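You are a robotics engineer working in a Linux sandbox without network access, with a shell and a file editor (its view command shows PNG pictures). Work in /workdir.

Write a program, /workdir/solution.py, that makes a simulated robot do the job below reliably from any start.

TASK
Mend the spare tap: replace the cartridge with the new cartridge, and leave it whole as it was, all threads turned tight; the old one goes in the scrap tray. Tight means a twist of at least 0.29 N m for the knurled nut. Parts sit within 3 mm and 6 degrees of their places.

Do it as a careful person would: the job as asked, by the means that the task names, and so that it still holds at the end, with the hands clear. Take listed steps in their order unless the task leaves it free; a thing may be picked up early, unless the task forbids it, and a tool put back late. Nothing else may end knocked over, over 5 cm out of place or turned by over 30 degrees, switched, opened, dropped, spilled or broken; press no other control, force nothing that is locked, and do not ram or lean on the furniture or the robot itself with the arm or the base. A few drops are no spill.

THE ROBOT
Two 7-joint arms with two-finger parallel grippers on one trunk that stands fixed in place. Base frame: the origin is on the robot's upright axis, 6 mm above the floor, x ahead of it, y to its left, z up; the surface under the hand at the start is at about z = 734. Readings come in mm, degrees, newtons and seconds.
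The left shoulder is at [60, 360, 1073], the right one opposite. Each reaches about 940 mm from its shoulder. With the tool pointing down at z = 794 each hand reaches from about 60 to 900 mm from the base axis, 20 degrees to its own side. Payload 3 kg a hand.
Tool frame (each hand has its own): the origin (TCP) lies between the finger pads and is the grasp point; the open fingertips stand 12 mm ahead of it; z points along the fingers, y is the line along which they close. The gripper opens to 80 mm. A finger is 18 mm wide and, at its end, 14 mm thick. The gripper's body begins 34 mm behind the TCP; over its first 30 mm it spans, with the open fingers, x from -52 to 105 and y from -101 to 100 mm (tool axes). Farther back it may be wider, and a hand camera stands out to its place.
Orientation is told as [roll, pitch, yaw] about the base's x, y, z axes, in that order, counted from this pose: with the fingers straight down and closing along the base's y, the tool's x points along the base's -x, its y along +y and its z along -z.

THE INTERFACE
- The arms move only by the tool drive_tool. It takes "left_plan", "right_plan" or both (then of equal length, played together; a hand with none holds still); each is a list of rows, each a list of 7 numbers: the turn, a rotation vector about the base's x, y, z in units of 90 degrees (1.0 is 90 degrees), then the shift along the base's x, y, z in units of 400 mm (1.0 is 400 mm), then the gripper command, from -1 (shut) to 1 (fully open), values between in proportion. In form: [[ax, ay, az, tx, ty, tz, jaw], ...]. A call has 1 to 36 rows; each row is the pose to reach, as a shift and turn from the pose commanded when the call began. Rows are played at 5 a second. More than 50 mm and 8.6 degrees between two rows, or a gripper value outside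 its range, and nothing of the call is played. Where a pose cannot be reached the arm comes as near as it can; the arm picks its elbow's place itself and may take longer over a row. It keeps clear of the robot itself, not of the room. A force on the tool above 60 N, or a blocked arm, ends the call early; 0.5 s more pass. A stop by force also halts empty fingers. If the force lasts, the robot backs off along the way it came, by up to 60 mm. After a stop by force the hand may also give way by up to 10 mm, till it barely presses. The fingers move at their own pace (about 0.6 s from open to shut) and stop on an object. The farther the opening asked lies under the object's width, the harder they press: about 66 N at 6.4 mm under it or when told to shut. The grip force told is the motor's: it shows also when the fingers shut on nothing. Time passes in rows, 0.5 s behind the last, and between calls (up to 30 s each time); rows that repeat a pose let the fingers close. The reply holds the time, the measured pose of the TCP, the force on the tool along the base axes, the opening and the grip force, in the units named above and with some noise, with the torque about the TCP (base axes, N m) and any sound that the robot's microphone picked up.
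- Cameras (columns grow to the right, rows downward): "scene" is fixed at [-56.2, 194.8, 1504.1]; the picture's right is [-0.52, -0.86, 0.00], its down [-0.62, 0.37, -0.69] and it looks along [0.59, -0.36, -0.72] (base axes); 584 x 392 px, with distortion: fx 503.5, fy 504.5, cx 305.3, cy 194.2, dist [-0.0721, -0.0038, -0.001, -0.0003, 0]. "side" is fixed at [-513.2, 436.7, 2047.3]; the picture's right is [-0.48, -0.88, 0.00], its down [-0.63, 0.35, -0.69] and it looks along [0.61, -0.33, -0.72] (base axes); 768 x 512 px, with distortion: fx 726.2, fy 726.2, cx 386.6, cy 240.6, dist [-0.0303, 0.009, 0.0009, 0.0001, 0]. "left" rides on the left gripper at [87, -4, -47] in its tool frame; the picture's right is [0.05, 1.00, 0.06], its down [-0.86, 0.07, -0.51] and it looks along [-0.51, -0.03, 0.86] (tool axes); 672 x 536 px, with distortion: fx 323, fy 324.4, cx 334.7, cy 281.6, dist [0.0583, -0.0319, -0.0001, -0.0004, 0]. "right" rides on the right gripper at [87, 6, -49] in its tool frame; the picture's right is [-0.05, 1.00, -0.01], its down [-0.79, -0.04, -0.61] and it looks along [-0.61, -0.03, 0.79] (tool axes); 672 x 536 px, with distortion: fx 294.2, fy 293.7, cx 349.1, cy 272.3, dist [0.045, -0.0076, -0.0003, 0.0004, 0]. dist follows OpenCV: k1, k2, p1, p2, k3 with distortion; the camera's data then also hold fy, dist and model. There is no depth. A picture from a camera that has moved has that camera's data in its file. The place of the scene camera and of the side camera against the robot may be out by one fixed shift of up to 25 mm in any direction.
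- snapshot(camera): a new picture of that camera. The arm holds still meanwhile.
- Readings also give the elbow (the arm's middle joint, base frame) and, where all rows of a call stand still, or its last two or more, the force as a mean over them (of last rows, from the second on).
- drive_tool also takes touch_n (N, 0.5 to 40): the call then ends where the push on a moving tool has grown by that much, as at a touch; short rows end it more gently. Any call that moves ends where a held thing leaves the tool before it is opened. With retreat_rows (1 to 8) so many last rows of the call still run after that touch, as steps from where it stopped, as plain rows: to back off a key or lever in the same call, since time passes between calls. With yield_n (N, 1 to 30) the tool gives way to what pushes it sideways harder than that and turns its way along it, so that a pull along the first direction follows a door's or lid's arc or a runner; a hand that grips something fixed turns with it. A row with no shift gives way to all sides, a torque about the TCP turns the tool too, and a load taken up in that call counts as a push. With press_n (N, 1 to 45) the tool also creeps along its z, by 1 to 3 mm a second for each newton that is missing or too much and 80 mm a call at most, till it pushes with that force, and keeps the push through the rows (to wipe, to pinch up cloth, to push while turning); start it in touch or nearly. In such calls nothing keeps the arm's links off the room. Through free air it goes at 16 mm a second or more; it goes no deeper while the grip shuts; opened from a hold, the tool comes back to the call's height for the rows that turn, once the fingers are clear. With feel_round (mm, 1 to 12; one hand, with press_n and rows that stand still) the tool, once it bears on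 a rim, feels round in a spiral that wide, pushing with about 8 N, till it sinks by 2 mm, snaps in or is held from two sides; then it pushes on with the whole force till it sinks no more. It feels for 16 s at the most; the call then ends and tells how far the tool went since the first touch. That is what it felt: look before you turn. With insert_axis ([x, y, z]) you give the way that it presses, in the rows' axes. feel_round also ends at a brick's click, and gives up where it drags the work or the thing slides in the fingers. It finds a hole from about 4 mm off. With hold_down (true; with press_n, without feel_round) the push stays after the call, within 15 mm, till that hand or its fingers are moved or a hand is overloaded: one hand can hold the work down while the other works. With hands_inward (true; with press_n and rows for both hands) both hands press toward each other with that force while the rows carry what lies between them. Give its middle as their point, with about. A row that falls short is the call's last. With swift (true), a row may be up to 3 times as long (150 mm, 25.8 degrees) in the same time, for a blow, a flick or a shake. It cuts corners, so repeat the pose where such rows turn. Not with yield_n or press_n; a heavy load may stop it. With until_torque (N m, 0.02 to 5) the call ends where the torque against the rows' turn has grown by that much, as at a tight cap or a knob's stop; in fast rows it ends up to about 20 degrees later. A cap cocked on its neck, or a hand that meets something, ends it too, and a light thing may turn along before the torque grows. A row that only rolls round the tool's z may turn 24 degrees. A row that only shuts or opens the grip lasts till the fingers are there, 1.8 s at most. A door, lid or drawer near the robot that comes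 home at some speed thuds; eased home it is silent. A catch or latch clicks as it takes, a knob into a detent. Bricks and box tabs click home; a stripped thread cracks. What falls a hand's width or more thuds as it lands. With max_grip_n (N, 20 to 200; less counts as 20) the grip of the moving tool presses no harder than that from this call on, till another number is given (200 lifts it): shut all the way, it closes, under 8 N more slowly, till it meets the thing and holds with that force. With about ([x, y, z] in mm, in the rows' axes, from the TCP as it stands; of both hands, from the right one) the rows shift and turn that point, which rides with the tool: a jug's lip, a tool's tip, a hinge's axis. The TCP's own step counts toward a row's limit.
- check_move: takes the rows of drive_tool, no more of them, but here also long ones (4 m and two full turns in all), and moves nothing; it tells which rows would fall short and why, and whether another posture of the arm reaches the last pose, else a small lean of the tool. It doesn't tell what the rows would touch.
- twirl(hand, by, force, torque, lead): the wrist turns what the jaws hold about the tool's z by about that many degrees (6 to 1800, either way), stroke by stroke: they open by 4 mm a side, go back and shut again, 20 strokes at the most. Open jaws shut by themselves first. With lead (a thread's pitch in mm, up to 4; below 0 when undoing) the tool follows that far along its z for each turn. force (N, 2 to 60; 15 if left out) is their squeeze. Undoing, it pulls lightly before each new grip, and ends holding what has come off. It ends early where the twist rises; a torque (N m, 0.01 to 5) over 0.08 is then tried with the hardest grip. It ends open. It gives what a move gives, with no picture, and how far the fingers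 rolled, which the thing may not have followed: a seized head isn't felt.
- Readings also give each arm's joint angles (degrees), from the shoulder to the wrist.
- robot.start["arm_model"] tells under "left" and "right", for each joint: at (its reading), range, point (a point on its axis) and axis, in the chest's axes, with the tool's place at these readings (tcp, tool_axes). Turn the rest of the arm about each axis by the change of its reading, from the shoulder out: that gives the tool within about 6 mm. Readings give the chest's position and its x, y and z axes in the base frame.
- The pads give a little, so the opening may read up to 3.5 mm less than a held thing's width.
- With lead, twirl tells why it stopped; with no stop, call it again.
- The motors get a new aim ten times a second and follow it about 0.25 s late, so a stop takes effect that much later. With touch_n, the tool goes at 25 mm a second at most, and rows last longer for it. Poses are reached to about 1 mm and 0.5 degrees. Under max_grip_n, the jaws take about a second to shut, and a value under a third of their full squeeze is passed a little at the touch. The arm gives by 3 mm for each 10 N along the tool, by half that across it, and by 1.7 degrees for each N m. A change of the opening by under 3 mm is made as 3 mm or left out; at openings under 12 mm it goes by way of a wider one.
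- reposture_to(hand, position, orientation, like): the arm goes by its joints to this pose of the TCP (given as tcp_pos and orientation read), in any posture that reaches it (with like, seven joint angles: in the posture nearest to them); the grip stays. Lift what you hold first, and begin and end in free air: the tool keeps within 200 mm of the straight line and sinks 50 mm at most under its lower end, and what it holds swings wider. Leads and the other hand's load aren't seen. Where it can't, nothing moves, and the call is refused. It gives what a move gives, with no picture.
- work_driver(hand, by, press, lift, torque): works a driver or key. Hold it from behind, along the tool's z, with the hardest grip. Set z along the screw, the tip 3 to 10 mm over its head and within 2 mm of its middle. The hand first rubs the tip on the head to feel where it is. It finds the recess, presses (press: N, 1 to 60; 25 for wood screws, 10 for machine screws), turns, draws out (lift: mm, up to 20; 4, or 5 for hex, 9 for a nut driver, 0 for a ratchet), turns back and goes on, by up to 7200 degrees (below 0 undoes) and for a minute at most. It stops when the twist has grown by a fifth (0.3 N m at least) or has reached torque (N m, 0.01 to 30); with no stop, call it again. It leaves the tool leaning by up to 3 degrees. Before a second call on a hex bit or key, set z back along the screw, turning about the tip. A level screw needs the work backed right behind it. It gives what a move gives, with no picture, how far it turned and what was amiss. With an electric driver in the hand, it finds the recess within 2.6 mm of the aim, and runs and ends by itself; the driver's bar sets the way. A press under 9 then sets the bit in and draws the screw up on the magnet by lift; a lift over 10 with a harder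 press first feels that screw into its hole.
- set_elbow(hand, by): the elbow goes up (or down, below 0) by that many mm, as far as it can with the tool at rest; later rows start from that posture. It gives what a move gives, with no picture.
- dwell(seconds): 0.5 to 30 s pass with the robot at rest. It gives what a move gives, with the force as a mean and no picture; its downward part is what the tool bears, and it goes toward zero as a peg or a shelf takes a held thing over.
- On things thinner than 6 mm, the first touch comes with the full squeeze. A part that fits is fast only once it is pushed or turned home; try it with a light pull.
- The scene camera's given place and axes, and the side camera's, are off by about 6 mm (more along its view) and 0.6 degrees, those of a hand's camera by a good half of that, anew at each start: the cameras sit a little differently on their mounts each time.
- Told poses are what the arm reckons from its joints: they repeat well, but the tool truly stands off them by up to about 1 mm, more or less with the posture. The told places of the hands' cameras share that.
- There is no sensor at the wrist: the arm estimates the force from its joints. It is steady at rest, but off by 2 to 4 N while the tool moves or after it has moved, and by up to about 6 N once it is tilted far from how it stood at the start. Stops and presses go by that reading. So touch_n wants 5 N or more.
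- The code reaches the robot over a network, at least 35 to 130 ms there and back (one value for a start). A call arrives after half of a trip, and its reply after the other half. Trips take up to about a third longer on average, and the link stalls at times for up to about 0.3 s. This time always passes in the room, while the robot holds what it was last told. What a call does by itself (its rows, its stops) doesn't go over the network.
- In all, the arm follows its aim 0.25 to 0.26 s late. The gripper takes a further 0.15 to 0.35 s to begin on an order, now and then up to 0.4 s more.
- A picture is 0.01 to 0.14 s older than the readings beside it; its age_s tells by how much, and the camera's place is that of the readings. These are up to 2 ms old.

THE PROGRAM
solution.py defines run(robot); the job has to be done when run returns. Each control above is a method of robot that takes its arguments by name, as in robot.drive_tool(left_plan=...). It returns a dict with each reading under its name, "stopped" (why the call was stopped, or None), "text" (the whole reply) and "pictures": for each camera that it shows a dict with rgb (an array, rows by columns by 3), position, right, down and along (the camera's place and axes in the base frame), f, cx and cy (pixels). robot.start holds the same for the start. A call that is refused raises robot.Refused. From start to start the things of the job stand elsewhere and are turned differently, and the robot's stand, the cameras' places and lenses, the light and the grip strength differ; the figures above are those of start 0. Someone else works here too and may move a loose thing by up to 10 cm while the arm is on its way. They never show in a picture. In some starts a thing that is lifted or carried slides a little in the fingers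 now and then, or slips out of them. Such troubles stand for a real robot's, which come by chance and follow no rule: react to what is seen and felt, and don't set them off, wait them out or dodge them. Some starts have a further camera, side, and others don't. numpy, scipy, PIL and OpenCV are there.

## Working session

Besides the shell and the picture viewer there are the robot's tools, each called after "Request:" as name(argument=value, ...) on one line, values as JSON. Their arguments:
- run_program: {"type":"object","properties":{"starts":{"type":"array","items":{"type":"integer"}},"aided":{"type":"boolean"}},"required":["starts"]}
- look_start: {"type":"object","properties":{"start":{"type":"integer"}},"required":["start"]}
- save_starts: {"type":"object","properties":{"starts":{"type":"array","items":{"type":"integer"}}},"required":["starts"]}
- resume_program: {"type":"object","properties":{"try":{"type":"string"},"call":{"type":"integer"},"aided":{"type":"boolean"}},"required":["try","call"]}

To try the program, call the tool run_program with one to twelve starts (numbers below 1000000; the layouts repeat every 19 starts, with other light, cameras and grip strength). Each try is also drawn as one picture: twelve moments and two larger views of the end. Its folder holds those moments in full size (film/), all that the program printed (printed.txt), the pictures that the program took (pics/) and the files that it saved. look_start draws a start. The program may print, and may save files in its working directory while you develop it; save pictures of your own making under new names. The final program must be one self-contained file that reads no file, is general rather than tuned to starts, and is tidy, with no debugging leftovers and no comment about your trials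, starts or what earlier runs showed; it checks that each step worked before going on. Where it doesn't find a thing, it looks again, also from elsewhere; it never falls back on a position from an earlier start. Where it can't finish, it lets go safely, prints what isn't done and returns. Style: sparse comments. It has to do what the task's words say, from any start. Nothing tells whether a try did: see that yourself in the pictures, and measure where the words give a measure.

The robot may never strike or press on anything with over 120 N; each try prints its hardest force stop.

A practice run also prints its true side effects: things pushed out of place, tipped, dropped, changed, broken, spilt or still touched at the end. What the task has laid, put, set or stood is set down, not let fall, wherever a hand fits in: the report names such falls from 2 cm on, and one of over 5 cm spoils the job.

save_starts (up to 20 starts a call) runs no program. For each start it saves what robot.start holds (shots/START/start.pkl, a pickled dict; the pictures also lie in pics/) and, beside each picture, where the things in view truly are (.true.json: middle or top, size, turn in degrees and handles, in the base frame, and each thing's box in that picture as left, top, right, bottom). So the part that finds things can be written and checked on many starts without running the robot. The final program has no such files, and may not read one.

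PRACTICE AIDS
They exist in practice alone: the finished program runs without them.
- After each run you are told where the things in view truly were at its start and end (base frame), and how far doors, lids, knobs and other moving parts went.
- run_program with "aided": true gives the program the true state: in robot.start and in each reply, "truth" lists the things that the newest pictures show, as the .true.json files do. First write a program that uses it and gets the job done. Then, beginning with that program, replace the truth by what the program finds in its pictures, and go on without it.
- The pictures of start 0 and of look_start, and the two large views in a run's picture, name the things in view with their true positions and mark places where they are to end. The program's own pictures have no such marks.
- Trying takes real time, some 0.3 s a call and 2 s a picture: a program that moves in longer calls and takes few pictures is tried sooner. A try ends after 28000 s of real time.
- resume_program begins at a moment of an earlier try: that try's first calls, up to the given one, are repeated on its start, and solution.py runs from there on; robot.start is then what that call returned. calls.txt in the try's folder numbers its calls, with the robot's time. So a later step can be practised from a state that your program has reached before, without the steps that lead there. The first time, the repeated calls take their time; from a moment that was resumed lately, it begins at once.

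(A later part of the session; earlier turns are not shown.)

```bash
cd /workdir && cat src/d_job.py
```

```text
SEEN, SURE = 0.22, 0.27
NUDGES = ((0, 0, 0), (-1.1, 0, -2.5), (1.1, 0, 2.5), (0, 1, 0), (0, -1, 0), (-2.2, 0, 0), (2.2, 0, 0),
          (-1, -1, 2.5), (1, 1, -2.5), (-1, 1, 0), (1, -1, 0), (0, 0, 5), (0, 0, -5))


class Job:
    def __init__(self, robot):
        self.fitter, self.helper = Hand(robot, 'left'), Hand(robot, 'right')
        self.hand = self.fitter
        self.bench, self.before = None, []
        self.held = self.hold = self.width = None
        self.laid, self.cleared, self.tried, self.attempt = set(), set(), [], 0
        self.seats = {}
        self.offsets = [0.0]  # how far ahead of the tap's axis the camera saw the parts that were lifted off it

    # Getting about

    def use(self, hand):
        if hand is not self.hand:
            self.hand.stow()
            self.hand = hand

    def safe_height(self, path):
        rots = [turned(*pose[3:]) for pose in path]
        lows = [gripper_bottom(rot[2], 80)[0] for rot in rots] + [self.base(rot)[2] for rot in rots if self.held]
        least = self.bench.stack(self.held)[:, 2].max() + 14 - min(lows)
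        if not self.held:
            least = max(least, self.bench.level(HUB_TOP) + 35)
        obstacles = self.bench.obstacles(self.held)
        for height in least + np.arange(0, 180, 15):
            if all(clearance(obstacles, at(pose, height), rot, 80)[0] > 8 for pose, rot in zip(path, rots)):
                break
        return height

    def fly(self, xy, yaw, z=None, lean=PLUMB, jaw=None):
        """Rises clear of everything, crosses over upright and then takes the given lean and height."""
        hand, step = self.hand, 22 if self.held else 40
        goal = np.r_[at(xy, hand.aim[2]), yaw, lean]
        corners = [hand.aim, np.r_[hand.aim[:4], PLUMB], np.r_[goal[:4], PLUMB], goal]
        height = self.safe_height(np.vstack([np.linspace(a, b, 12) for a, b in zip(corners, corners[1:])]))
        z = height if z is None else z
        if abs(goal - hand.aim).max() > 8:
            hand.rise(height)
            if z < height - 1 or lean != PLUMB:
                hand.go(xy, height, yaw, PLUMB, jaw, step)
            if lean != PLUMB:
                hand.go(lean=lean)
        hand.go(xy, z, yaw, lean, jaw, step, hold=1, wary=z < height - 1)

    # Looking

    def look_at(self, xy, yaw=None, z=None):
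        hand = self.hand
        xy = hand.within_reach(xy, 15)
        self.fly(xy, hand.nearest_yaw(xy, hand.yaw if yaw is None else yaw), z)
        return hand.look()

    def look_round(self, xy, count, z=None):
        low, high = self.hand.yaw_range(xy)
        yaws = np.linspace(low + 25, high - 25, count)
        order = 1 if abs(yaws[0] - self.hand.yaw) < abs(yaws[-1] - self.hand.yaw) else -1
        return [self.look_at(xy, yaw, z) for yaw in yaws[::order]][::order]

    def overview(self):
        self.use(self.fitter)
        self.hand.rise(self.bench.level(0) + 300)
        self.hand.go(jaw=80)
        return self.look_round(self.bench.tap.pos, 4, self.bench.level(0) + 300)

    def sweeps(self):
        """Rows of pictures from high over the table."""
        for x, ys in ((430, (260, 130, 0, -130)), (560, (-130, 0, 130, 260)), (300, (390, 190, -10, -210))):
            self.hand.rise(HIGH)
            views = []
            for y in ys:
                self.hand.move((x, y), HIGH, 0, jaw=80, step=45, hold=1)
                views.append(self.hand.look())
            yield views

    def survey(self):
        self.helper.stow()
        self.before = []
        for views in self.sweeps():
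            self.before.append(views)
            table = table_height(point_cloud(views))
            ahead = np.mean([view.eye for view in views], 0) + 200 * X
            guesses = [] if table is None else likely_handles(views, at(ahead, table))
            if any(self.find_tap(guess.pos) for guess in guesses[:3]):
                return self.map_table(views)
        raise Stuck('the tap was not found')

    def find_tap(self, guess):
        """Looks at the handle from several sides, which also shows how the camera sits on the hand."""
        hand = self.hand
        top = guess + HANDLE.height * Z
        hand.move(hand.within_reach(top, 30), top[2] + 135, 0, step=45, hold=1)
        views = [hand.look()]
        hub = search(HANDLE.core, 1, views, all_round(Pose(guess, np.eye(3)), 30, 60), 20, 14, [Z])
        if hub.score < 0.42 or hand.spare_reach(guess) < 0:
            return False
        sights = [views[0].project(hub.pos + HANDLE.height * Z)]
        ray = views[0].rays(sights[0])[0]
        top = views[0].eye + ray * (top[2] - views[0].eye[2]) / ray[2]
        low, high = hand.yaw_range(top)
        for yaw, rise in zip((low + 130, low + 20, low + 70, high - 130, high - 20, 0), (110, 110, 50, 45, 45, 42)):
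            hand.go(top, top[2] + rise, yaw, hold=1)
            view = hand.look()
            seen = search(HANDLE.core, 1, [view], [Pose(top - HANDLE.height * Z, hub.rot)], 14, 12)
            if seen.score > 0.35:
                views.append(view)
                sights.append(view.project(seen.pos + HANDLE.height * Z))
                top = self.adjust_camera(views, sights, top)
        if len(views) < 5:
            return False

        hand.settle(top + 32 * Z, 0, jaw=0)
        hand.go(hold=3)
        for _ in range(3):
            if hand.move(z=top[2] - 2, step=1.6, touch_n=6):
                raise Stuck('the handle was not where it was seen')
            if hand.pos[2] < top[2] + 22:
                break
        top = self.adjust_camera(views, sights, at(top, hand.pos[2] - FINGERTIPS), felt=True)
        hand.go(z=top[2] + 40)
        hand.go(jaw=80)

        fits = []
        for scale in 1 + spread(0.14, 0.008):
            foot = Pose(top - scale * HUB_TOP * Z, hub.rot)
            fits += [(agreement(PLATE, scale, views, foot.pos, start.rot)[0], scale, start)
                     for start in all_round(foot, 1, 12)]
        _, scale, plate = max(fits, key=lambda fit: fit[0])
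        plate = refine(PLATE, scale, views, plate, [Z], [Z])
        scale = (top[2] - plate.pos[2] - scale * PLATE_TOP) / (HUB_TOP - PLATE_TOP)
        handle = top - scale * HANDLE.height * Z
        rot = max((turned(plate.yaw + quarter) for quarter in (0, 90, 180, 270)),
                  key=lambda rot: agreement(HANDLE.shape, scale, views, handle, rot)[0])
        self.bench = Bench(Pose(top - scale * HUB_TOP * Z, rot), scale)
        return plate.score > SEEN

    def adjust_camera(self, views, sights, point, felt=False):
        mount = self.hand.mount

        def misses(x):
            mount[:] = x[:6]
            seen = [view.project(x[6:]) - sight for view, sight in zip(views, sights)]
            return np.r_[np.ravel(seen), 0.13 * x[:3], 1.6 * x[3:6], (5 if felt else 0.02) * (x[8] - point[2])]

        def slopes(x):
            return np.column_stack([(misses(x + d) - misses(x - d)) / 0.2 for d in 0.1 * np.eye(9)])

        best = least_squares(misses, np.r_[mount, point], slopes, loss='soft_l1').x
        mount[:] = best[:6]
        return best[6:]

    def map_table(self, views):
        bench = self.bench
        self.before.insert(0, self.overview())
        views = views + self.before[0]
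        bench.neutral, bench.mat, bench.room = mat_round(views, bench.tap, bench.scale)
        self.find_tray(chain([views], self.sweeps()))
        starts = [Pose(at(spot, bench.level(0)), np.eye(3)) for spot in blue_spots(views, bench.tap.pos, bench.neutral)]
        bench.places[NEW] = search(NEW.core, bench.scale, views, starts + [bench.tap], 20)
        bench.note_surroundings(views)

    def find_tray(self, looks):
        """One picture may confirm the tray's place; a new place takes several."""
        bench = self.bench
        for views in looks:
            tray = see_tray(views, bench.tap.pos, bench.neutral)
            if tray.score > SURE and (len(views) > 1 or apart(tray.pos, bench.tray.pos) < 8):
                bench.tray = tray
                return
        raise Mishap('the scrap tray was not found')

    def tray_looks(self):
        yield [self.hand.look()]
        yield self.look_round(self.bench.tray.pos, 3)
        yield self.look_round(self.bench.tap.pos, 4, self.bench.level(0) + 300)

    def on_tap(self, part):
        """The part's pose if it is seen on the tap's axis."""
        self.use(self.fitter)
        bench, start, views = self.bench, self.bench.seat(part), []
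        start.pos[2] += 10
        z = bench.level(max(part.seat + part.height + 12, STEM_TOP + 20 * bool(self.attempt))) + 24
        for turn in (0, -50, 40):
            views.append(self.look_at(start.pos, start.yaw + turn, z))
            pose = search(part.shape, bench.scale, views, [start], 0, 14)
            score = refine(part.shape, bench.scale, views, pose).score
            if score > SURE:
                return pose
        askew = see_askew(part, bench.scale, views, Pose(start.pos + 10 * Z, start.rot))
        if askew.score > max(SURE, 1.25 * score):
            return askew
        return pose if score > (SEEN if part in CARTRIDGES else 0.9 * SURE) else None

    def find(self, part):
        self.use(self.fitter)
        best, last = Pose(self.bench.tap.pos, np.eye(3)), self.bench.places.get(part)
        for pose in self.sightings(part, last):
            best = finest([best, pose])
            unmoved = last and max(apart(best.pos, last.pos), apart(best.place(50 * Z), last.place(50 * Z))) < 3
            if best.score > (SEEN if unmoved else SURE):
                break
        if best.score < SEEN:
            raise Mishap('it was not found')
        self.bench.places[part] = best
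        return best

    def sightings(self, part, last):
        """Looks for a part where it was left, round about there, and then all over the table."""
        if last and last.tilt < 25 and not self.attempt:
            yield see_standing(part, self.bench.scale, [self.look_at(last.pos, last.yaw)], self.bench.stood(last), 18)
        if last:
            yield self.inspect(part, last.place(self.bench.scale * part.middle))
        for spot in self.suspects(part):
            if spot[0] > 150 and self.hand.spare_reach(spot) > -150:
                with suppress(Mishap):
                    yield self.inspect(part, spot)

    def inspect(self, part, spot):
        bench, floors = self.bench, self.bench.floors(spot)
        views = [View(view.picture, view.mount, [bench.spout()]) for view in self.look_round(spot, 3)]
        credit = partial(bench.credit, part, views)
        standing = see_standing(part, bench.scale, views, Pose(floors[0], np.eye(3)), 96)
        if standing.score > SEEN and apart(standing.pos, spot) > 15:
            floors += bench.floors(standing.pos)
        standing.score *= credit(standing)
        return finest([standing, see_part(part, bench.scale, views, floors, credit)])

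    def suspects(self, part):
        bench = self.bench
        looks = chain([self.overview()], self.sweeps())
        if part is NEW:
            for views in looks:
                yield from blue_spots(views, bench.tap.pos, bench.neutral)[:2]
        else:
            known = [bench.stack(part), bench.seat(HANDLE).place(bench.scale * HANDLE.bulk), *bench.loose(part)]
            for before, views in zip(self.before, looks):
                yield from changed_spots(before, views, bench.tap.pos + part.middle, known)

    def find_rib(self):
        """Looks at the sides of the square stem in turn, till the rib faces the camera."""
        bench, pose = self.bench, self.bench.places[NEW]
        yaws = pose.yaw + np.array([0, 90, 180, 270])
        contrasts = np.array([0.0 if self.hand.can_face(pose.pos, yaw) else 0.3 for yaw in yaws])
        for k in np.flatnonzero(contrasts == 0):
            if contrasts.max() < 0.55:
                view = self.look_at(pose.pos, yaws[k])
                seen = search(NEW.core, bench.scale, [view], [Pose(pose.pos, turned(yaws[k]))], 6)
                if seen.score < SEEN:
                    raise Mishap('it was no longer there')
                contrasts[k] = rib_contrast(view, seen, bench.scale, bench.neutral)
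        bench.places[NEW] = Pose(pose.pos, turned(yaws[contrasts.argmax()]))

    # Holding

    def base(self, rot):
        return self.bench.base(self.held, self.hold, rot)

    @property
    def foot(self):
        return self.hand.pos + self.base(self.hand.rot)

    @property
    def load(self):
        return Pose(self.hand.pos + self.hand.rot @ self.hold.pos, self.hand.rot @ self.hold.rot)

    @load.setter
    def load(self, pose):
        self.hold = Pose((pose.pos - self.hand.pos) @ self.hand.rot, self.hand.rot.T @ pose.rot, pose.score)

    @property
    def gripping(self):
        return -3.5 < self.hand.opening - self.width * self.bench.scale < 4

    def clamp(self, part):
        self.hand.move(jaw=0, hold=6 if part.squeeze < 200 else 4, max_grip_n=part.squeeze)
        if not self.gripping:
            self.hand.move(hold=5)
        if not self.gripping:
            raise Mishap('the fingers did not close on it')

    def grasp(self, part, pose, tcp, yaw, width=None, play=PLAY):
        """Comes down along the fingers and takes the part."""
        hand, self.width = self.hand, width or part.width
        back = turned(yaw, *hand.lean)[:, 2]
        hand.settle(tcp + back * ((hand.aim[:3] - tcp) @ back), yaw, jaw=self.bench.gape(self.width, play))
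        if not any(hand.move(tcp, tcp[2], yaw, step=5, touch_n=force) or np.linalg.norm(hand.pos - tcp) < 2.5
                   for force in (8, 12)):
            raise Mishap('the fingers met something')
        self.clamp(part)
        self.held, self.load = part, pose
        self.bench.places.pop(part, None)
        self.laid.discard(part)

    def measure_hold(self):
        """Whether the held part was seen between the fingers."""
        if not self.gripping:
            raise Mishap('it slipped out of the fingers')
        pose = see_held(self.held, self.bench.scale, self.hand.look(), self.load, self.hand.rot[:, 1])
        if pose.score > SEEN:
            self.load = pose
        return pose.score > SEEN

    def release(self):
        part, self.held = self.held, None
        self.hand.move(jaw=self.bench.gape(self.width), hold=4)
        if part in self.bench.places and self.hand.lean == PLUMB:
            self.shake_off(part)
        self.hand.back_off(45, step=12, hold=1)

    def shake_off(self, part):
        """Rocks the open hand if the part has followed a finger, till it stays behind."""
        hand, pose = self.hand, self.bench.places[part]
        for _ in range(4):
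            seen = search(part.core or part.shape, self.bench.scale, [hand.look()], [pose], 14)
            drift = (seen.pos - pose.pos) @ hand.rot[:, 1]
            if seen.score < SEEN or abs(drift) < 3:
                return
            pose.pos = seen.pos
            for pitch in (14, -14, 0):
                hand.move(lean=(pitch, 0), hold=1)
            hand.move(hand.aim[:3] + 5 * np.sign(drift) * hand.rot[:, 1], hold=1)

    def set_down(self, floor):
        """Lowers the held part till it rests, and lets go."""
        hand = self.hand
        hand.move(z=floor + 20 - self.base(hand.rot)[2], step=10, hold=1, wary=True)
        doubt = 12 if self.measure_hold() else 30
        for force in (6, 8, 10):
            touched = not hand.move(z=floor - 10 - self.base(hand.rot)[2], step=2.5, touch_n=force)
            if self.foot[2] < floor + 3:
                break
        if not touched or self.foot[2] > floor + doubt:
            raise Mishap('it did not come to rest')
        self.bench.places[self.held] = self.load
        self.laid.add(self.held)
        self.release()

    def free_spot(self, lean, shun):
        """Where to put the held part: the old cartridge in the tray if this hand gets there, else on the mat."""
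        hand, bench, part = self.hand, self.bench, self.held
        hands = [hand] + [self.helper] * (part is OLD) + [self.fitter]
        for spots, merit in [bench.tray_spots(hand)] * (part is OLD) + [bench.mat_spots(hands, part, shun)]:
            for spot, yaw in bench.best_spots(spots, merit, hands, part, self.hold, lean, bench.gape(self.width)):
                if hand.can_reach(spot - self.base(turned(yaw, *lean)), yaw, lean):
                    return spot, yaw
        raise Mishap('there is no room to put it down')

    def park(self, lean=PLUMB, shun=None):
        for _ in range(4):
            spot, yaw = self.free_spot(lean, shun)
            tcp, tray = spot - self.base(turned(yaw, *lean)), self.bench.tray
            self.fly(tcp, yaw, tcp[2] + 50, lean)
            if self.bench.in_tray(spot) and lean == PLUMB:
                self.find_tray(self.tray_looks())
            if apart(tray.pos, self.bench.tray.pos) < 8 and abs(self.hand.yaw - yaw) < 1:
                return self.set_down(spot[2])
        raise Mishap('the tray did not stay in its place')

    def lift(self, part, room):
        """Takes a part as it lies with either hand. Gives the lean to put it down with, or None if it is hemmed in."""
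        bench, hands = self.bench, [self.fitter, self.helper]
        if part is OLD and not len(bench.tray_spots(self.fitter)[0]):
            hands.reverse()
        for hand, (grip, width, lean) in product(hands, bench.leaning_grasps(part, room)):
            yaw, slant = angles(grip.rot)
            stale = any(other is hand and abs(grip.rot - old.rot).max() < 0.2 and apart(grip.pos, old.pos) < 15
                        for other, old in self.tried)
            if stale or not hand.can_face(grip.pos, yaw) or hand.spare_reach(grip.place(200 * Z)) < 0:
                continue
            self.tried.append((hand, grip))
            self.use(hand)
            yaw, start = hand.nearest_yaw(grip.pos, yaw), grip.place(55 * Z)
            if hand.can_reach(grip.pos, yaw, slant) and hand.can_reach(start, yaw, slant):
                self.fly(start, yaw, start[2], slant, bench.gape(width, TIGHT_PLAY))
                self.grasp(part, bench.places[part], grip.pos, yaw, width, TIGHT_PLAY)
                hand.back_off(55, step=8)
                self.tried.clear()
                return lean
        return None

    def shift(self, part):
        """Puts a part in a better place, standing if there is room for that, or else clears a neighbour away."""
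        pose = self.bench.places[part]
        distance = {other: apart(place.pos, pose.pos) for other, place in self.bench.places.items()}
        near = [other for other in sorted(distance, key=distance.get)
                if distance[other] < 150 and other not in self.cleared | {part, OLD}]
        for room, other in product((1, -4), [part] + near):
            if other is not part:
                self.find(other)
            lean = self.lift(other, room)
            if lean:
                self.cleared.add(other)
                return self.park(lean, None if other is part else pose)
        raise Mishap('neither hand can get at it')

    def pick(self, part):
        bench = self.bench
        for _ in range(6):
            if self.find(part).tilt <= 6 and part is NEW:
                self.find_rib()
            yaw = bench.grip_yaw(self.hand, part)
            if yaw is not None:
                break
            self.shift(part)
        else:
            raise Mishap('it could not be stood up')
        pose, up = bench.places[part], bench.grip_height(part) * Z
        self.fly(pose.pos, yaw, (pose.pos + up)[2] + 45, jaw=bench.gape(part.width))
        pose = search(part.shape, bench.scale, [self.hand.look()], [pose], 10, spins=[Z] * bool(part.core))
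        if pose.score < SEEN:
            raise Mishap('it was no longer there')
        turn = wrap(pose.yaw - yaw) * bool(part.core)
        turn = 90 * round(turn / 90) if part is NEW else turn
        self.grasp(part, Pose(pose.pos, turned(yaw + turn)), pose.pos + up, yaw)
        self.hand.back_off(30, step=10)

    # Working on the tap

    def strokes(self):
        middle = np.mean(self.hand.yaw_range(self.bench.tap.pos))
        return middle - 120, middle + 120

    def regrip(self, z, yaw):
        self.hand.go(z=z)
        self.hand.go(jaw=NUT.width * self.bench.scale + 14, hold=3)
        self.hand.go(self.bench.tap.pos, z, yaw, PLUMB, hold=1)
        self.clamp(NUT)

    def unscrew(self):
        """Turns the nut back under a light pull till it lifts."""
        hand, axis = self.hand, self.bench.tap.pos
        low, high = self.strokes()
        for _ in range(10):
            start, slack = hand.pos[2], hand.aim[2]
            hand.go(axis, slack + 4.5)
            for yaw in np.linspace(low, high, 4)[1:]:
                lead = PITCH * (yaw - low) / 360
                hand.go(axis, slack + 4.5 + lead, yaw)
                if hand.pos[2] > start + lead + 2:
                    hand.move(z=slack + lead + 9, step=1.5, hold=1)
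                    if hand.pos[2] > start + lead + 5:
                        return
            self.regrip(slack + lead, low)
        raise Mishap('it did not come loose')

    def take_off(self, part, pose):
        hand, bench = self.hand, self.bench
        up = bench.grip_height(part) * Z
        if pose.tilt > 10 and not part.core:
            self.grasp(part, pose, pose.place(0.75 * up), wrap(bearing(pose.rot[:, 2]) + 45, 180) - 45)
        elif part is NUT:
            self.grasp(part, pose, pose.place(up), self.strokes()[0])
            self.unscrew()
        else:
            self.grasp(part, pose, pose.place(up), wrap(pose.yaw))
        hand.go(z=hand.aim[2] + 28, step=2.5)
        hand.go(z=max(hand.aim[2], self.safe_height([hand.aim])), step=15, hold=1)
        expected = self.hold.pos
        self.measure_hold()
        if self.hold.tilt < 1.5:
            self.offsets.append(np.clip(self.hold.pos[0] - expected[0], -2, 2))

    def over_tap(self, gap):
        """The TCP, yaw and lean that hold the part upright over its seat."""
        bench, hold = self.bench, self.hold
        entry = at(bench.tap.pos, bench.level(NECK_TOP if self.held is NEW else STEM_TOP) + gap)
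        yaw, lean = angles(bench.tap.rot @ hold.rot.T)
        yaw = self.strokes()[1] if self.held is NUT else self.hand.nearest_yaw(entry, yaw)
        lean = lean if hold.tilt > 1.5 else PLUMB
        return entry - turned(yaw, *lean) @ (hold.pos - np.mean(self.offsets) * X), yaw, lean

    def put_on(self):
        """Brings the held part over the tap and lowers it onto its seat."""
        hand, part = self.hand, self.held
        seat, slack = self.bench.level(part.seat), {NUT: 7.0, RING: 2.5}.get(part, 5.0)
        tcp, yaw, lean = self.over_tap(14)
        self.fly(tcp, yaw, tcp[2], lean)
        self.measure_hold()
        tcp, yaw, lean = self.over_tap(6)
        hand.settle(tcp, yaw, lean=lean)
        for ahead, aside, turn in NUDGES:
            tcp, yaw, lean = self.over_tap(0)
            hand.move(tcp + turned(yaw) @ (ahead, aside, 0), None, yaw + turn * bool(part.core), lean)
            hand.move(z=seat - self.hold.pos[2] - 9, step=3, touch_n=part.push)
            if part is NEW and self.load.pos[2] < self.bench.level(NECK_TOP) - 2:
                self.bear_down(seat - self.hold.pos[2] - 3)
            if self.load.pos[2] > seat + slack or not self.gripping:
                self.measure_hold()
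            if self.load.pos[2] < seat + slack:
                return
            hand.move(z=hand.aim[2] + 3)
        hand.move(z=self.over_tap(14)[0][2], step=3)
        raise Mishap('it did not go on')

    def bear_down(self, z):
        """Pushes on to a height with growing force, till the part snaps in, bottoms out or no fit would need more."""
        hand, drag = self.hand, 18
        while hand.pos[2] > z and hand.push < 51 and 'snap' not in hand.sounds:
            height = hand.pos[2]
            if not hand.move(z=hand.aim[2] - 2, hold=1):
                break
            if hand.pos[2] < height - 1:
                drag = max(drag, hand.push)
            if self.held and hand.pos[2] < z + 7.5 and hand.push > drag + 7:
                break
        hand.move(z=hand.pos[2])

    def tighten(self, limit):
        """Turns on in small steps; gives the twist that the nut bore before the pads slipped or it was plenty."""
        hand, twists = self.hand, [0.0]
        for yaw in np.arange(hand.yaw, max(hand.yaw - 20, limit), -1.2)[1:]:
            if not hand.move(yaw=yaw, hold=2) or hand.twist > 2.7 * TIGHT:
                return hand.twist
            twists.append(hand.twist)
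        return np.convolve(twists, np.ones(3) / 3).max()

    def screw_on(self):
        """Turns the nut down. The nearer the twist stays to what is asked, the more strokes have to confirm it."""
        hand, surplus = self.hand, 0.0
        low, high = self.strokes()
        if hand.lean != PLUMB:
            self.regrip(hand.aim[2], high)
        hand.move(z=hand.aim[2] - 2.5)
        for _ in range(16):
            if not hand.move(self.bench.tap.pos, hand.aim[2] - 1, low, until_torque=0.5):
                twist = self.tighten(low - 10)
                surplus += max(twist - TIGHT, 0)
                if surplus > 0.4:
                    return twist
            self.regrip(hand.pos[2], high)
        raise Mishap('it did not come tight')

    def press(self, part):
        """Pushes a loosely set part home with the fingertips."""
        hand, seat = self.hand, self.bench.seat(part)
        top = seat.pos[2] + part.height * self.bench.scale + FINGERTIPS
        hand.settle(at(seat.pos, hand.aim[2]), hand.yaw, lean=PLUMB, jaw=20 if part is DOME else 0)
        hand.go(hold=4)
        hand.move(z=top + 2, step=4, hold=1, wary=True)
        self.bear_down(top - 6)
        hand.move(z=hand.aim[2] + 25, step=5)
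        hand.go(jaw=self.bench.gape(part.width))

    def sits_home(self, part):
        pose = self.on_tap(part)
        if pose is None:
            return False
        slack = 0.9 if part in (DOME, HANDLE) and 'snap' not in self.hand.sounds else 1.8
        return pose.pos[2] - self.seats[OLD if part is NEW else part] < slack

    # The steps

    def remove(self, part):
        if part in self.bench.places:
            return
        pose = self.on_tap(part)
        if pose:
            self.seats.setdefault(part, pose.pos[2])
            self.take_off(part, pose)
            self.park()
        elif part is not OLD or OLD not in self.seats:
            self.find(part)

    def scrap(self):
        for _ in range(5):
            pose = self.find(OLD)
            self.find_tray(self.tray_looks())
            if OLD in self.laid and self.bench.in_tray(pose.place(OLD.middle), 36):
                return
            self.shift(OLD)
        raise Mishap('it is not in the tray')

    def fit(self, part):
        self.remove(part)
        self.pick(part)
        self.hand.sounds = ''
        self.put_on()
        if part is NUT:
            print(f'The nut is tightened with {self.screw_on():.2f} N m.')
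        self.release()
        if (part in (DOME, HANDLE) and 'snap' not in self.hand.sounds) or (part is NEW and not self.sits_home(part)):
            self.press(part)
        if not self.sits_home(part):
            raise Mishap('it does not sit in its place')

    def recover(self):
        """Empties the hand and draws it back."""
        hand, part = self.hand, self.held
        if not (part and self.gripping):
            self.held = None
            hand.move(jaw=max(hand.jaw, hand.opening + 15), hold=3)
            hand.back_off(40, step=10)
            hand.move(jaw=80)
        elif apart(self.foot, self.bench.tap.pos) < 12 and self.foot[2] < self.bench.stack(part)[:, 2].max() - 4:
            self.release()
        else:
            self.bench.room[apart(self.bench.mat, self.foot) < 40] = 0
            self.park(hand.lean)

    def give_up(self):
        with suppress(Mishap):
            self.recover()
        if self.held:
            self.hand.move(z=self.bench.level(0), step=5, touch_n=8)
            self.release()

    def persist(self, words, step, *args):
        """Whether the step worked within a few attempts."""
        self.cleared.clear()
        for self.attempt in range(8):
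            try:
                if self.attempt:
                    self.recover()
                step(*args)
                return True
            except Mishap as mishap:
                print(f'Trying to {words}: {mishap}.')
        self.give_up()
        return False

    def steps(self):
        return [('find the tap, the tray and the new cartridge', self.survey),
                *((f'take off the {part.name}', self.remove, part) for part in (HANDLE, DOME, NUT, RING, OLD)),
                ('put the old cartridge in the scrap tray', self.scrap),
                *((f'fit the {part.name}', self.fit, part) for part in (NEW, RING, NUT, DOME, HANDLE)),
                ('see that the old cartridge is still in the tray', self.scrap)]


def run(robot):
    job = Job(robot)
    undone = [words for words, *_ in job.steps()]
    try:
        for words, step, *args in job.steps():
            if job.persist(words, step, *args):
                undone.remove(words)
            elif step != job.scrap:
                break
    except (Stuck, Mishap, robot.Refused) as trouble:
        print(f'Stopped: {trouble}.')
        with suppress(Mishap, robot.Refused):
            job.give_up()
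    with suppress(Mishap, robot.Refused):
        job.hand.stow()
    print(f'Not done: {"; ".join(undone)}.' if undone else 'The tap is mended.')
```

```bash
cd /workdir && cat src/b_hand.py src/c_bench.py
```

```text
class Stuck(Exception):
    """The job can't go on."""


class Mishap(Exception):
    """A step went wrong and may be tried again after a fresh look."""


PLUMB = (0.0, 0.0)
FINGERTIPS = 11.9
HIGH = 1080.0  # clear of everything on the table
PLAY, TIGHT_PLAY = 22, 11  # by how much the jaws open wider than what they take


class Hand:
    """One arm, moved by absolute poses [x, y, z, yaw, pitch, roll]; the yaw isn't wrapped."""
    NEAREST, FARTHEST = 280.0, 775.0

    def __init__(self, robot, side):
        self.robot, self.side, self.reply = robot, side, robot.start
        self.sign = 1 if side == 'left' else -1
        self.shoulder = np.array([60.0, 360.0 * self.sign])
        self.mount = np.zeros(6)
        self.aim = np.zeros(6)
        self.aim = self.reached
        self.lean, self.jaw = PLUMB, min(self.opening, 80.0)
        self.sounds = ''

    def read(self, name):
        return np.array(self.reply[f'{self.side}_{name}'], float)

    @property
    def reached(self):
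        roll, pitch, yaw = self.read('orientation')
        return np.r_[self.pos, self.aim[3] + wrap(yaw - self.aim[3]), pitch, roll]

    @property
    def pos(self):
        return self.read('tcp_pos')

    @property
    def rot(self):
        return turned(*self.reached[3:])

    @property
    def yaw(self):
        return self.aim[3]

    @property
    def opening(self):
        return float(self.read('opening'))

    @property
    def push(self):
        return self.read('wrist_force')[2]

    @property
    def twist(self):
        return self.read('ft_torque')[2]

    def spare_reach(self, xy):
        return np.minimum(self.FARTHEST - apart(xy, self.shoulder), apart(xy, self.shoulder) - self.NEAREST)

    def within_reach(self, xy, spare=0.0):
        out = np.asarray(xy)[:2] - self.shoulder
        return self.shoulder + unit(out) * np.clip(np.linalg.norm(out), self.NEAREST + spare, self.FARTHEST - spare)

    def yaw_range(self, xy):
        middle = bearing(np.asarray(xy)[:2] - self.shoulder) - 47 * self.sign
        return middle - 145, middle + 145

    def nearest_yaw(self, xy, yaw):
        """The direction within the wrist's range at that place that comes nearest."""
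        low, high = self.yaw_range(xy)
        return np.clip((low + high) / 2 + wrap(yaw - (low + high) / 2), low, high)

    def can_face(self, xy, yaw):
        return abs(wrap(self.nearest_yaw(xy, yaw) - yaw)) < 0.1

    def plan(self, poses):
        spins = Rotation.from_euler('ZYX', poses[:, 3:], degrees=True) * Rotation.from_matrix(turned(*self.aim[3:]).T)
        rows = np.column_stack([spins.as_rotvec(degrees=True) / 90, (poses - self.aim)[:, :3] / 400,
                                np.full(len(poses), self.jaw / 40 - 1)])
        return {self.side + '_plan': rows.tolist()}

    def can_reach(self, tcp, yaw, lean):
        above = np.r_[tcp + 150 * Z, yaw]
        crossing = np.linspace(self.aim, np.r_[above, PLUMB], 9)[1:]
        poses = np.vstack([crossing, np.r_[above, lean], np.r_[tcp, yaw, lean]])
        return 'fall short' not in self.robot.check_move(**self.plan(poses))['text']

    def move(self, xy=None, z=None, yaw=None, lean=None, jaw=None, step=35.0, hold=0, wary=False, **options):
        """Goes there in a straight line; False if the robot stopped short. A wary move stops at a touch."""
        if wary:
            options['touch_n'] = 15
        self.lean = self.lean if lean is None else lean
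        self.jaw = self.jaw if jaw is None else min(jaw, 80.0)
        goal = np.r_[(self.aim if xy is None else xy)[:2], self.aim[2] if z is None else z,
                     self.yaw if yaw is None else yaw, self.lean]
        while True:
            way = goal - self.aim
            count = int(np.ceil(max(np.linalg.norm(way[:3]) / step, abs(way[3:]).sum() / 8, 1)))
            shares = np.minimum(np.arange(1, count + hold + 1) / count, 1)[:36]
            shares = shares[shares * abs(way[3:]).sum() < 170]
            self.reply = self.robot.drive_tool(**self.plan(self.aim + shares[:, None] * way), **options)
            text = self.reply['text']
            self.sounds += ''.join(line for line in text.splitlines() if 'heard' in line)
            if self.reply['stopped'] or 'out of reach' in text:
                self.aim = self.reached
                if 'left the tool' in text:
                    raise Mishap('it slipped out of the fingers')
                return False
            self.aim = self.aim + shares[-1] * way
            if shares[-1] == 1:
                return True

    def go(self, *pose, **options):
        if not self.move(*pose, **options):
            raise Mishap(f'the {self.side} arm was stopped on its way')

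    def settle(self, tcp, yaw, **options):
        """Goes to a pose in free air and takes out what the arm falls short by."""
        for _ in range(3):
            self.go(tcp, tcp[2], yaw, hold=1, wary=True, **options)
            miss = abs(self.reached - self.aim)
            if miss[:2].max() < 0.45 and miss[2] < 1 and miss[3:].max() < 0.45:
                break
            self.aim = self.reached

    def back_off(self, by, **options):
        goal = self.aim[:3] + by * turned(*self.aim[3:])[:, 2]
        return self.move(goal, goal[2], **options)

    def rise(self, height):
        """Goes up to a height at least, upright and with the arm in its usual posture."""
        wary = self.lean != PLUMB
        if self.aim[2] < height - 1:
            self.move(z=height, step=25, wary=wary)
        for _ in range(2):
            self.unwind()
            there = self.aim[2] > height - 1 and abs(self.aim[4:]).max() < 1
            self.lean = PLUMB
            if there or self.move(z=max(self.aim[2], height), step=25, wary=wary):
                return
        raise Mishap(f'the {self.side} arm could not rise')

    def unwind(self):
        """Goes back to the usual posture if the elbow has crept aside or the wrist has turned over."""
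        joints, way = self.read('joint angles'), bearing(self.pos[:2] - self.shoulder)
        turned_over = abs(joints[4]) > 70 or joints[5] < 0
        if turned_over or abs(joints[2]) > 40:
            self.move(z=max(self.aim[2] + 60, HIGH * turned_over))
            yaw = self.nearest_yaw(self.pos, self.yaw)
            with suppress(self.robot.Refused):
                self.reply = self.robot.reposture_to(
                    hand=self.side, position=at(self.within_reach(self.pos), self.aim[2]).tolist(),
                    orientation=[0, 0, wrap(yaw)], like=[-self.sign * way, 0, 0, 125, 0, 55, self.sign * (yaw - way)])
                self.aim[3] = yaw
                self.aim = self.reached

    def look(self):
        return View(self.robot.snapshot(camera=self.side)['pictures'][self.side], self.mount)

    def stow(self):
        self.rise(HIGH)
        self.move((330, 540 * self.sign), 1150, 0, jaw=80, step=45)


def gripper_boxes(opening):
    """Lower and upper corners of pads, fingers, body, camera and wrist, with x the way the hand faces and z up."""
    spans = ((-9, 9, opening / 2 + 15, -12, 6), (-11, 11, opening / 2 + 27, 6, 34), (-22, 22, 103, 34, 60),
             (-33, 33, 103, 60, 100), (-105, 52, 21, 44, 56), (-116, 52, 21, 56, 100), (-65, 65, 103, 100, 300))
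    return np.array([((back, -half, low), (front, half, high)) for back, front, half, low, high in spans], np.float32)


def clearance(obstacles, tcps, rot, opening):
    """The least gap between some points and the gripper as it comes in along its fingers, for each place of the TCP."""
    x, y, z = (np.float32(obstacles @ axis) - np.float32(np.atleast_2d(tcps) @ axis)[:, None] for axis in rot.T)
    gaps = [reduce(np.maximum, (low[0] - x, x - high[0], abs(y) - high[1], low[2] - z, z - 300)).min(1)
            for low, high in gripper_boxes(opening)]
    return np.min(gaps, 0)


def gripper_bottom(ups, opening):
    """The height of the gripper's lowest corner over the TCP, for each vertical given in its axes."""
    return (gripper_boxes(opening) * np.reshape(ups, (-1, 1, 1, 3))).min(2).sum(2).min(1)


class Bench:
    """What is known of the table, and the choices that follow from it."""

    def __init__(self, tap, scale):
        self.tap, self.scale = tap, scale
        self.tray = self.neutral = self.mat = self.room = None
        self.cloud = np.zeros((0, 3))
        self.places = {}

    def level(self, height):
        return self.tap.pos[2] + height * self.scale

    def seat(self, part):
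        return Pose(at(self.tap.pos, self.level(part.seat)), self.tap.rot)

    def grip_height(self, part):
        return max(part.grip * self.scale, FINGERTIPS + 1.4, (STEM_TOP - part.seat) * self.scale - 30)

    def gape(self, width, play=PLAY):
        return min(width * self.scale + play, 80)

    def in_tray(self, point, half=42):
        return abs((point - self.tray.pos) @ self.tray.rot)[:2].max() < half

    def floors(self, spot):
        """The points under a spot on which a part may rest."""
        beyond = (abs((spot - self.tap.pos) @ self.tap.rot)[:2] / self.scale - (45, 59)).max()
        heights = [TRAY_FLOOR * self.in_tray(spot)] + [PLATE_TOP] * int(beyond < 30 or self.in_tray(spot, 65))
        return [at(spot, self.level(height)) for height in heights]

    def stood(self, pose):
        floor = min(self.floors(pose.pos), key=lambda point: abs(point[2] - pose.pos[2]))
        return Pose(floor, turned(pose.yaw))

    def note_surroundings(self, views):
        cloud = np.unique(np.round(point_cloud(views) / 6) * 6, axis=0)
        cloud = cloud[cKDTree(cloud).query_ball_point(cloud, 30, return_length=True) >= 8]
        keep = (abs((cloud - self.tap.pos) @ self.tap.rot + 40 * X)[:, :2] - (115, 75)).max(1) > 0
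        keep &= (cloud[:, 2] > self.level(28)) & (apart(cloud, self.tap.pos) < 750)
        for pose, radius, height in ((self.tray, 80, 45), (self.places[NEW], 35, 100)):
            keep &= (apart(cloud, pose.pos) > radius) | (cloud[:, 2] > self.level(height))
        self.cloud = np.unique(np.round(cloud[keep] / 12) * 12, axis=0)

    def stack(self, but=None):
        """Points of the tap's body and of the parts that are on it."""
        points = [hoop(27, height) for height in (20, 40, 60, 80)] + [hoop(21, NECK_TOP)]
        points += [part.bulk + part.seat * Z for part in (HANDLE, DOME, NUT, *CARTRIDGES)
                   if part not in self.places and part is not but]
        return self.tap.place(self.scale * np.vstack(points))

    def loose(self, but=None):
        return [pose.place(self.scale * part.bulk) for part, pose in self.places.items() if part is not but]

    def credit(self, part, views, pose):
        """How far to believe a pose, going by the part's colour, the hole in its top and what else is there."""
        if part in CARTRIDGES:
            barrel = pose.place(self.scale * (part.middle + hoop(8, -8)))
            if (max(blueness(view, barrel, self.neutral) for view in views) > 0.25) != (part is NEW):
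                return 0.0
        if part in TOP_HOLES and pose.tilt < 30 and refine(TOP_HOLES[part], self.scale, views, pose).score < 0.3:
            return 0.5
        points = (pose.place(self.scale * part.bulk) - self.tap.pos) @ self.tap.rot / self.scale
        sunk = (points[:, 2] < PLATE_TOP * (abs(points[:, :2]) < (39, 54)).all(1) - 5).any()
        taken = any(apart(place.place(self.scale * other.middle), pose.place(self.scale * part.middle)) < 22
                    for other, place in self.places.items() if other is not part)
        return 0.5 if sunk or taken else 1.0

    def spout(self):
        return self.tap.place(self.scale * SPOUT)

    def obstacles(self, but=None):
        plate = self.tap.place(self.scale * lattice(spread(45, 11), spread(60, 12), [PLATE_TOP]))
        things = [plate, self.spout(), self.stack(but), self.cloud]
        if self.tray:
            rim = lattice(spread(48, 12), spread(48, 12), [TRAY_TOP])
            things.append(self.tray.place(rim[abs(rim[:, :2]).max(1) > 40]))
            if OLD not in self.places and but is not OLD:
                things.append(self.tray.place(OLD.bulk + TRAY_FLOOR * Z))
        return np.vstack(things + self.loose(but))

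    def base(self, part, hold, rot):
        """From the TCP to the point that would rest on a table under the middle of a held part."""
        return at(rot @ hold.place(self.scale * part.middle), (hold.place(self.scale * part.bulk) @ rot[2]).min())

    def tray_spots(self, hand):
        """Points of the tray's floor, each with a merit."""
        spots = self.tray.place(lattice(spread(15, 5), spread(15, 5), [TRAY_FLOOR]))
        spots = spots[hand.spare_reach(spots) > -5]
        return spots, 20 * np.minimum(hand.spare_reach(spots), 5) - 3 * apart(spots, self.tray.pos)

    def mat_spots(self, hands, part, shun=None):
        """Bare points of the mat that the hands reach, each with a merit."""
        reach = np.min([hand.spare_reach(self.mat) for hand in hands], 0)
        merit = 0.5 * np.minimum(self.room, 50) + np.minimum(reach, 90) - apart(self.mat, self.tap.pos)
        if shun:
            merit += 5 * np.minimum(apart(self.mat, shun.pos), 170)
        usable = (self.room > part.radius * self.scale + 6) & (reach > 10)
        return self.mat[usable], merit[usable]

    def best_spots(self, spots, merit, hands, part, hold, lean, gape):
        """Spots and yaws with room for a held part and the open hand, the best first."""
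        obstacles = self.obstacles(part)
        near, choices = cKDTree(obstacles[obstacles[:, 2] < self.level(100), :2]), []
        for yaw in np.linspace(*hands[0].yaw_range(self.tap.pos), 21)[2:-2] if len(spots) else ():
            rot = turned(yaw, *lean)
            tcps = spots - self.base(part, hold, rot)
            margin = near.query((tcps[:, None] + hold.place(self.scale * part.bulk[::2]) @ rot.T)[..., :2])[0].min(1)
            gap = np.minimum(margin - 3, clearance(obstacles, tcps, rot, gape))
            gap = np.minimum(gap, near.query(spots[:, :2])[0] - part.radius * self.scale - 3)
            axis = rot @ hold.rot[:, 2]
            later = turned(bearing(axis), 50) if axis[2] < 0.5 else turned(yaw)
            later_gap = np.minimum(clearance(obstacles, tcps, later, gape),
                                   hands[-1].spare_reach(tcps + 200 * later[:, 2]))
            worth = (merit + 40 * np.minimum(gap, 12) + 10 * np.minimum(later_gap, 12) + 2 * np.minimum(margin, 25)
                     - 0.1 * abs(yaw - hands[0].yaw))
            if gap[worth.argmax()] > 1:
                choices.append((worth.max(), spots[worth.argmax()], yaw))
        return [choice[1:] for choice in sorted(choices, key=lambda choice: -choice[0])]

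    def grip_yaw(self, hand, part):
        """The yaw at which to take a standing part straight from above, or None."""
        pose = self.places[part]
        if pose.tilt > 6 or hand.spare_reach(pose.pos) < 0:
            return None
        if part in CARTRIDGES:
            turns = [(quarter + off, 4 * abs(off) + 200 * (not hand.can_face(self.tap.pos, self.tap.yaw + quarter)))
                     for quarter in (0, 90, -90, 180) for off in spread(24, 12)]
        else:
            turns = [(turn, abs(turn) * (part is HANDLE)) for turn in spread(45 if part is HANDLE else 180, 15)]
            turns += [(180 + turn, 60 + abs(turn)) for turn in spread(45, 15)]
        obstacles, choices = self.obstacles(part), []
        for turn, cost in turns:
            yaw = hand.nearest_yaw(pose.pos, pose.yaw + turn)
            gap = clearance(obstacles, pose.pos + self.grip_height(part) * Z, turned(yaw), self.gape(part.width))[0]
            fits = part is not HANDLE or hand.can_face(self.tap.pos, self.tap.yaw + turn)
            if gap > 1 and fits and hand.can_face(pose.pos, pose.yaw + turn):
                choices.append((25 * min(gap, 8) - cost - 0.1 * abs(wrap(turn)), yaw))
        return max(choices)[1] if choices else None

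    def leaning_grasps(self, part, least_room):
        """Grasps across a part as it lies, with their width and the lean that best stands it up; the best first."""
        pose = self.places[part]
        obstacles = np.vstack([self.obstacles(part)] + [pose.place(self.scale * LEVER)] * (part is HANDLE))
        obstacles = obstacles[np.argsort(apart(obstacles, pose.pos))[:900]]
        body, floor = pose.place(self.scale * part.bulk), self.floors(pose.pos)[0][2]
        leans = lattice(spread(60, 4), spread(32, 4))[:, :2]
        ups = np.array([turned(0, *lean)[2] for lean in leans])
        bottoms = {width: gripper_bottom(ups, self.gape(width)) for _, width in part.girths}
        sides = heading(np.array([80, -80]) if part is HANDLE else spread(180, 10))

        def options(rot, gain):
            for (height, width), back in product(part.girths, (0, 4, 8)):
                tcp, gape = pose.place(self.scale * height * Z) + back * rot[:, 2], self.gape(width, TIGHT_PLAY)
                gap = tcp[2] + gripper_bottom(rot[2], gape)[0] - floor
                tcp[2] += max(1.3 - gap, 0)
                held = (body - tcp) @ rot
                later = bottoms[width] - (held @ ups.T).min(0)
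                worth = np.where(later > 0.5, gain + 6 * np.minimum(later, 4), -np.inf)
                under_palm = (held[:, 2] - 10 * (abs(held[:, 0]) > 25)).max() < 31
                if back - gap < min(0.3 * width, 8.5) and np.isfinite(worth.max()) and under_palm:
                    room = clearance(obstacles, tcp, rot, gape)[0]
                    ease = 8 * min(gap, 3) + (6 * min(room, 7) if room > 1 else 100 * room - 600)
                    if room > least_room:
                        yield (worth.max() + ease - 0.3 * back ** 2 + 0.5 * width,
                               Pose(tcp, rot), width, tuple(leans[worth.argmax()]))

        choices = []
        for turn, tip in product(spread(180, 15)[1:], spread(180, 5)[1:]):
            rot = pose.rot @ turned(turn, tip)
            if rot[2, 2] > 0.38:
                inner = ups @ rot.T @ pose.rot
                standing, lying = angle_of(inner[:, 2]), angle_of((inner @ sides.T).max(1))
                gain = np.select([standing < part.safe_tilt, lying < 20], [300 - 4 * standing, -3 * lying], -np.inf)
                gain -= 0.3 * abs(leans).sum(1) + 0.3 * angle_of(rot[2, 2]) + 40 * abs(rot[2, 1])
                choices += sorted(options(rot, gain), key=lambda option: -option[0])[:1]
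        return [choice[1:] for choice in sorted(choices, key=lambda choice: -choice[0])]
```

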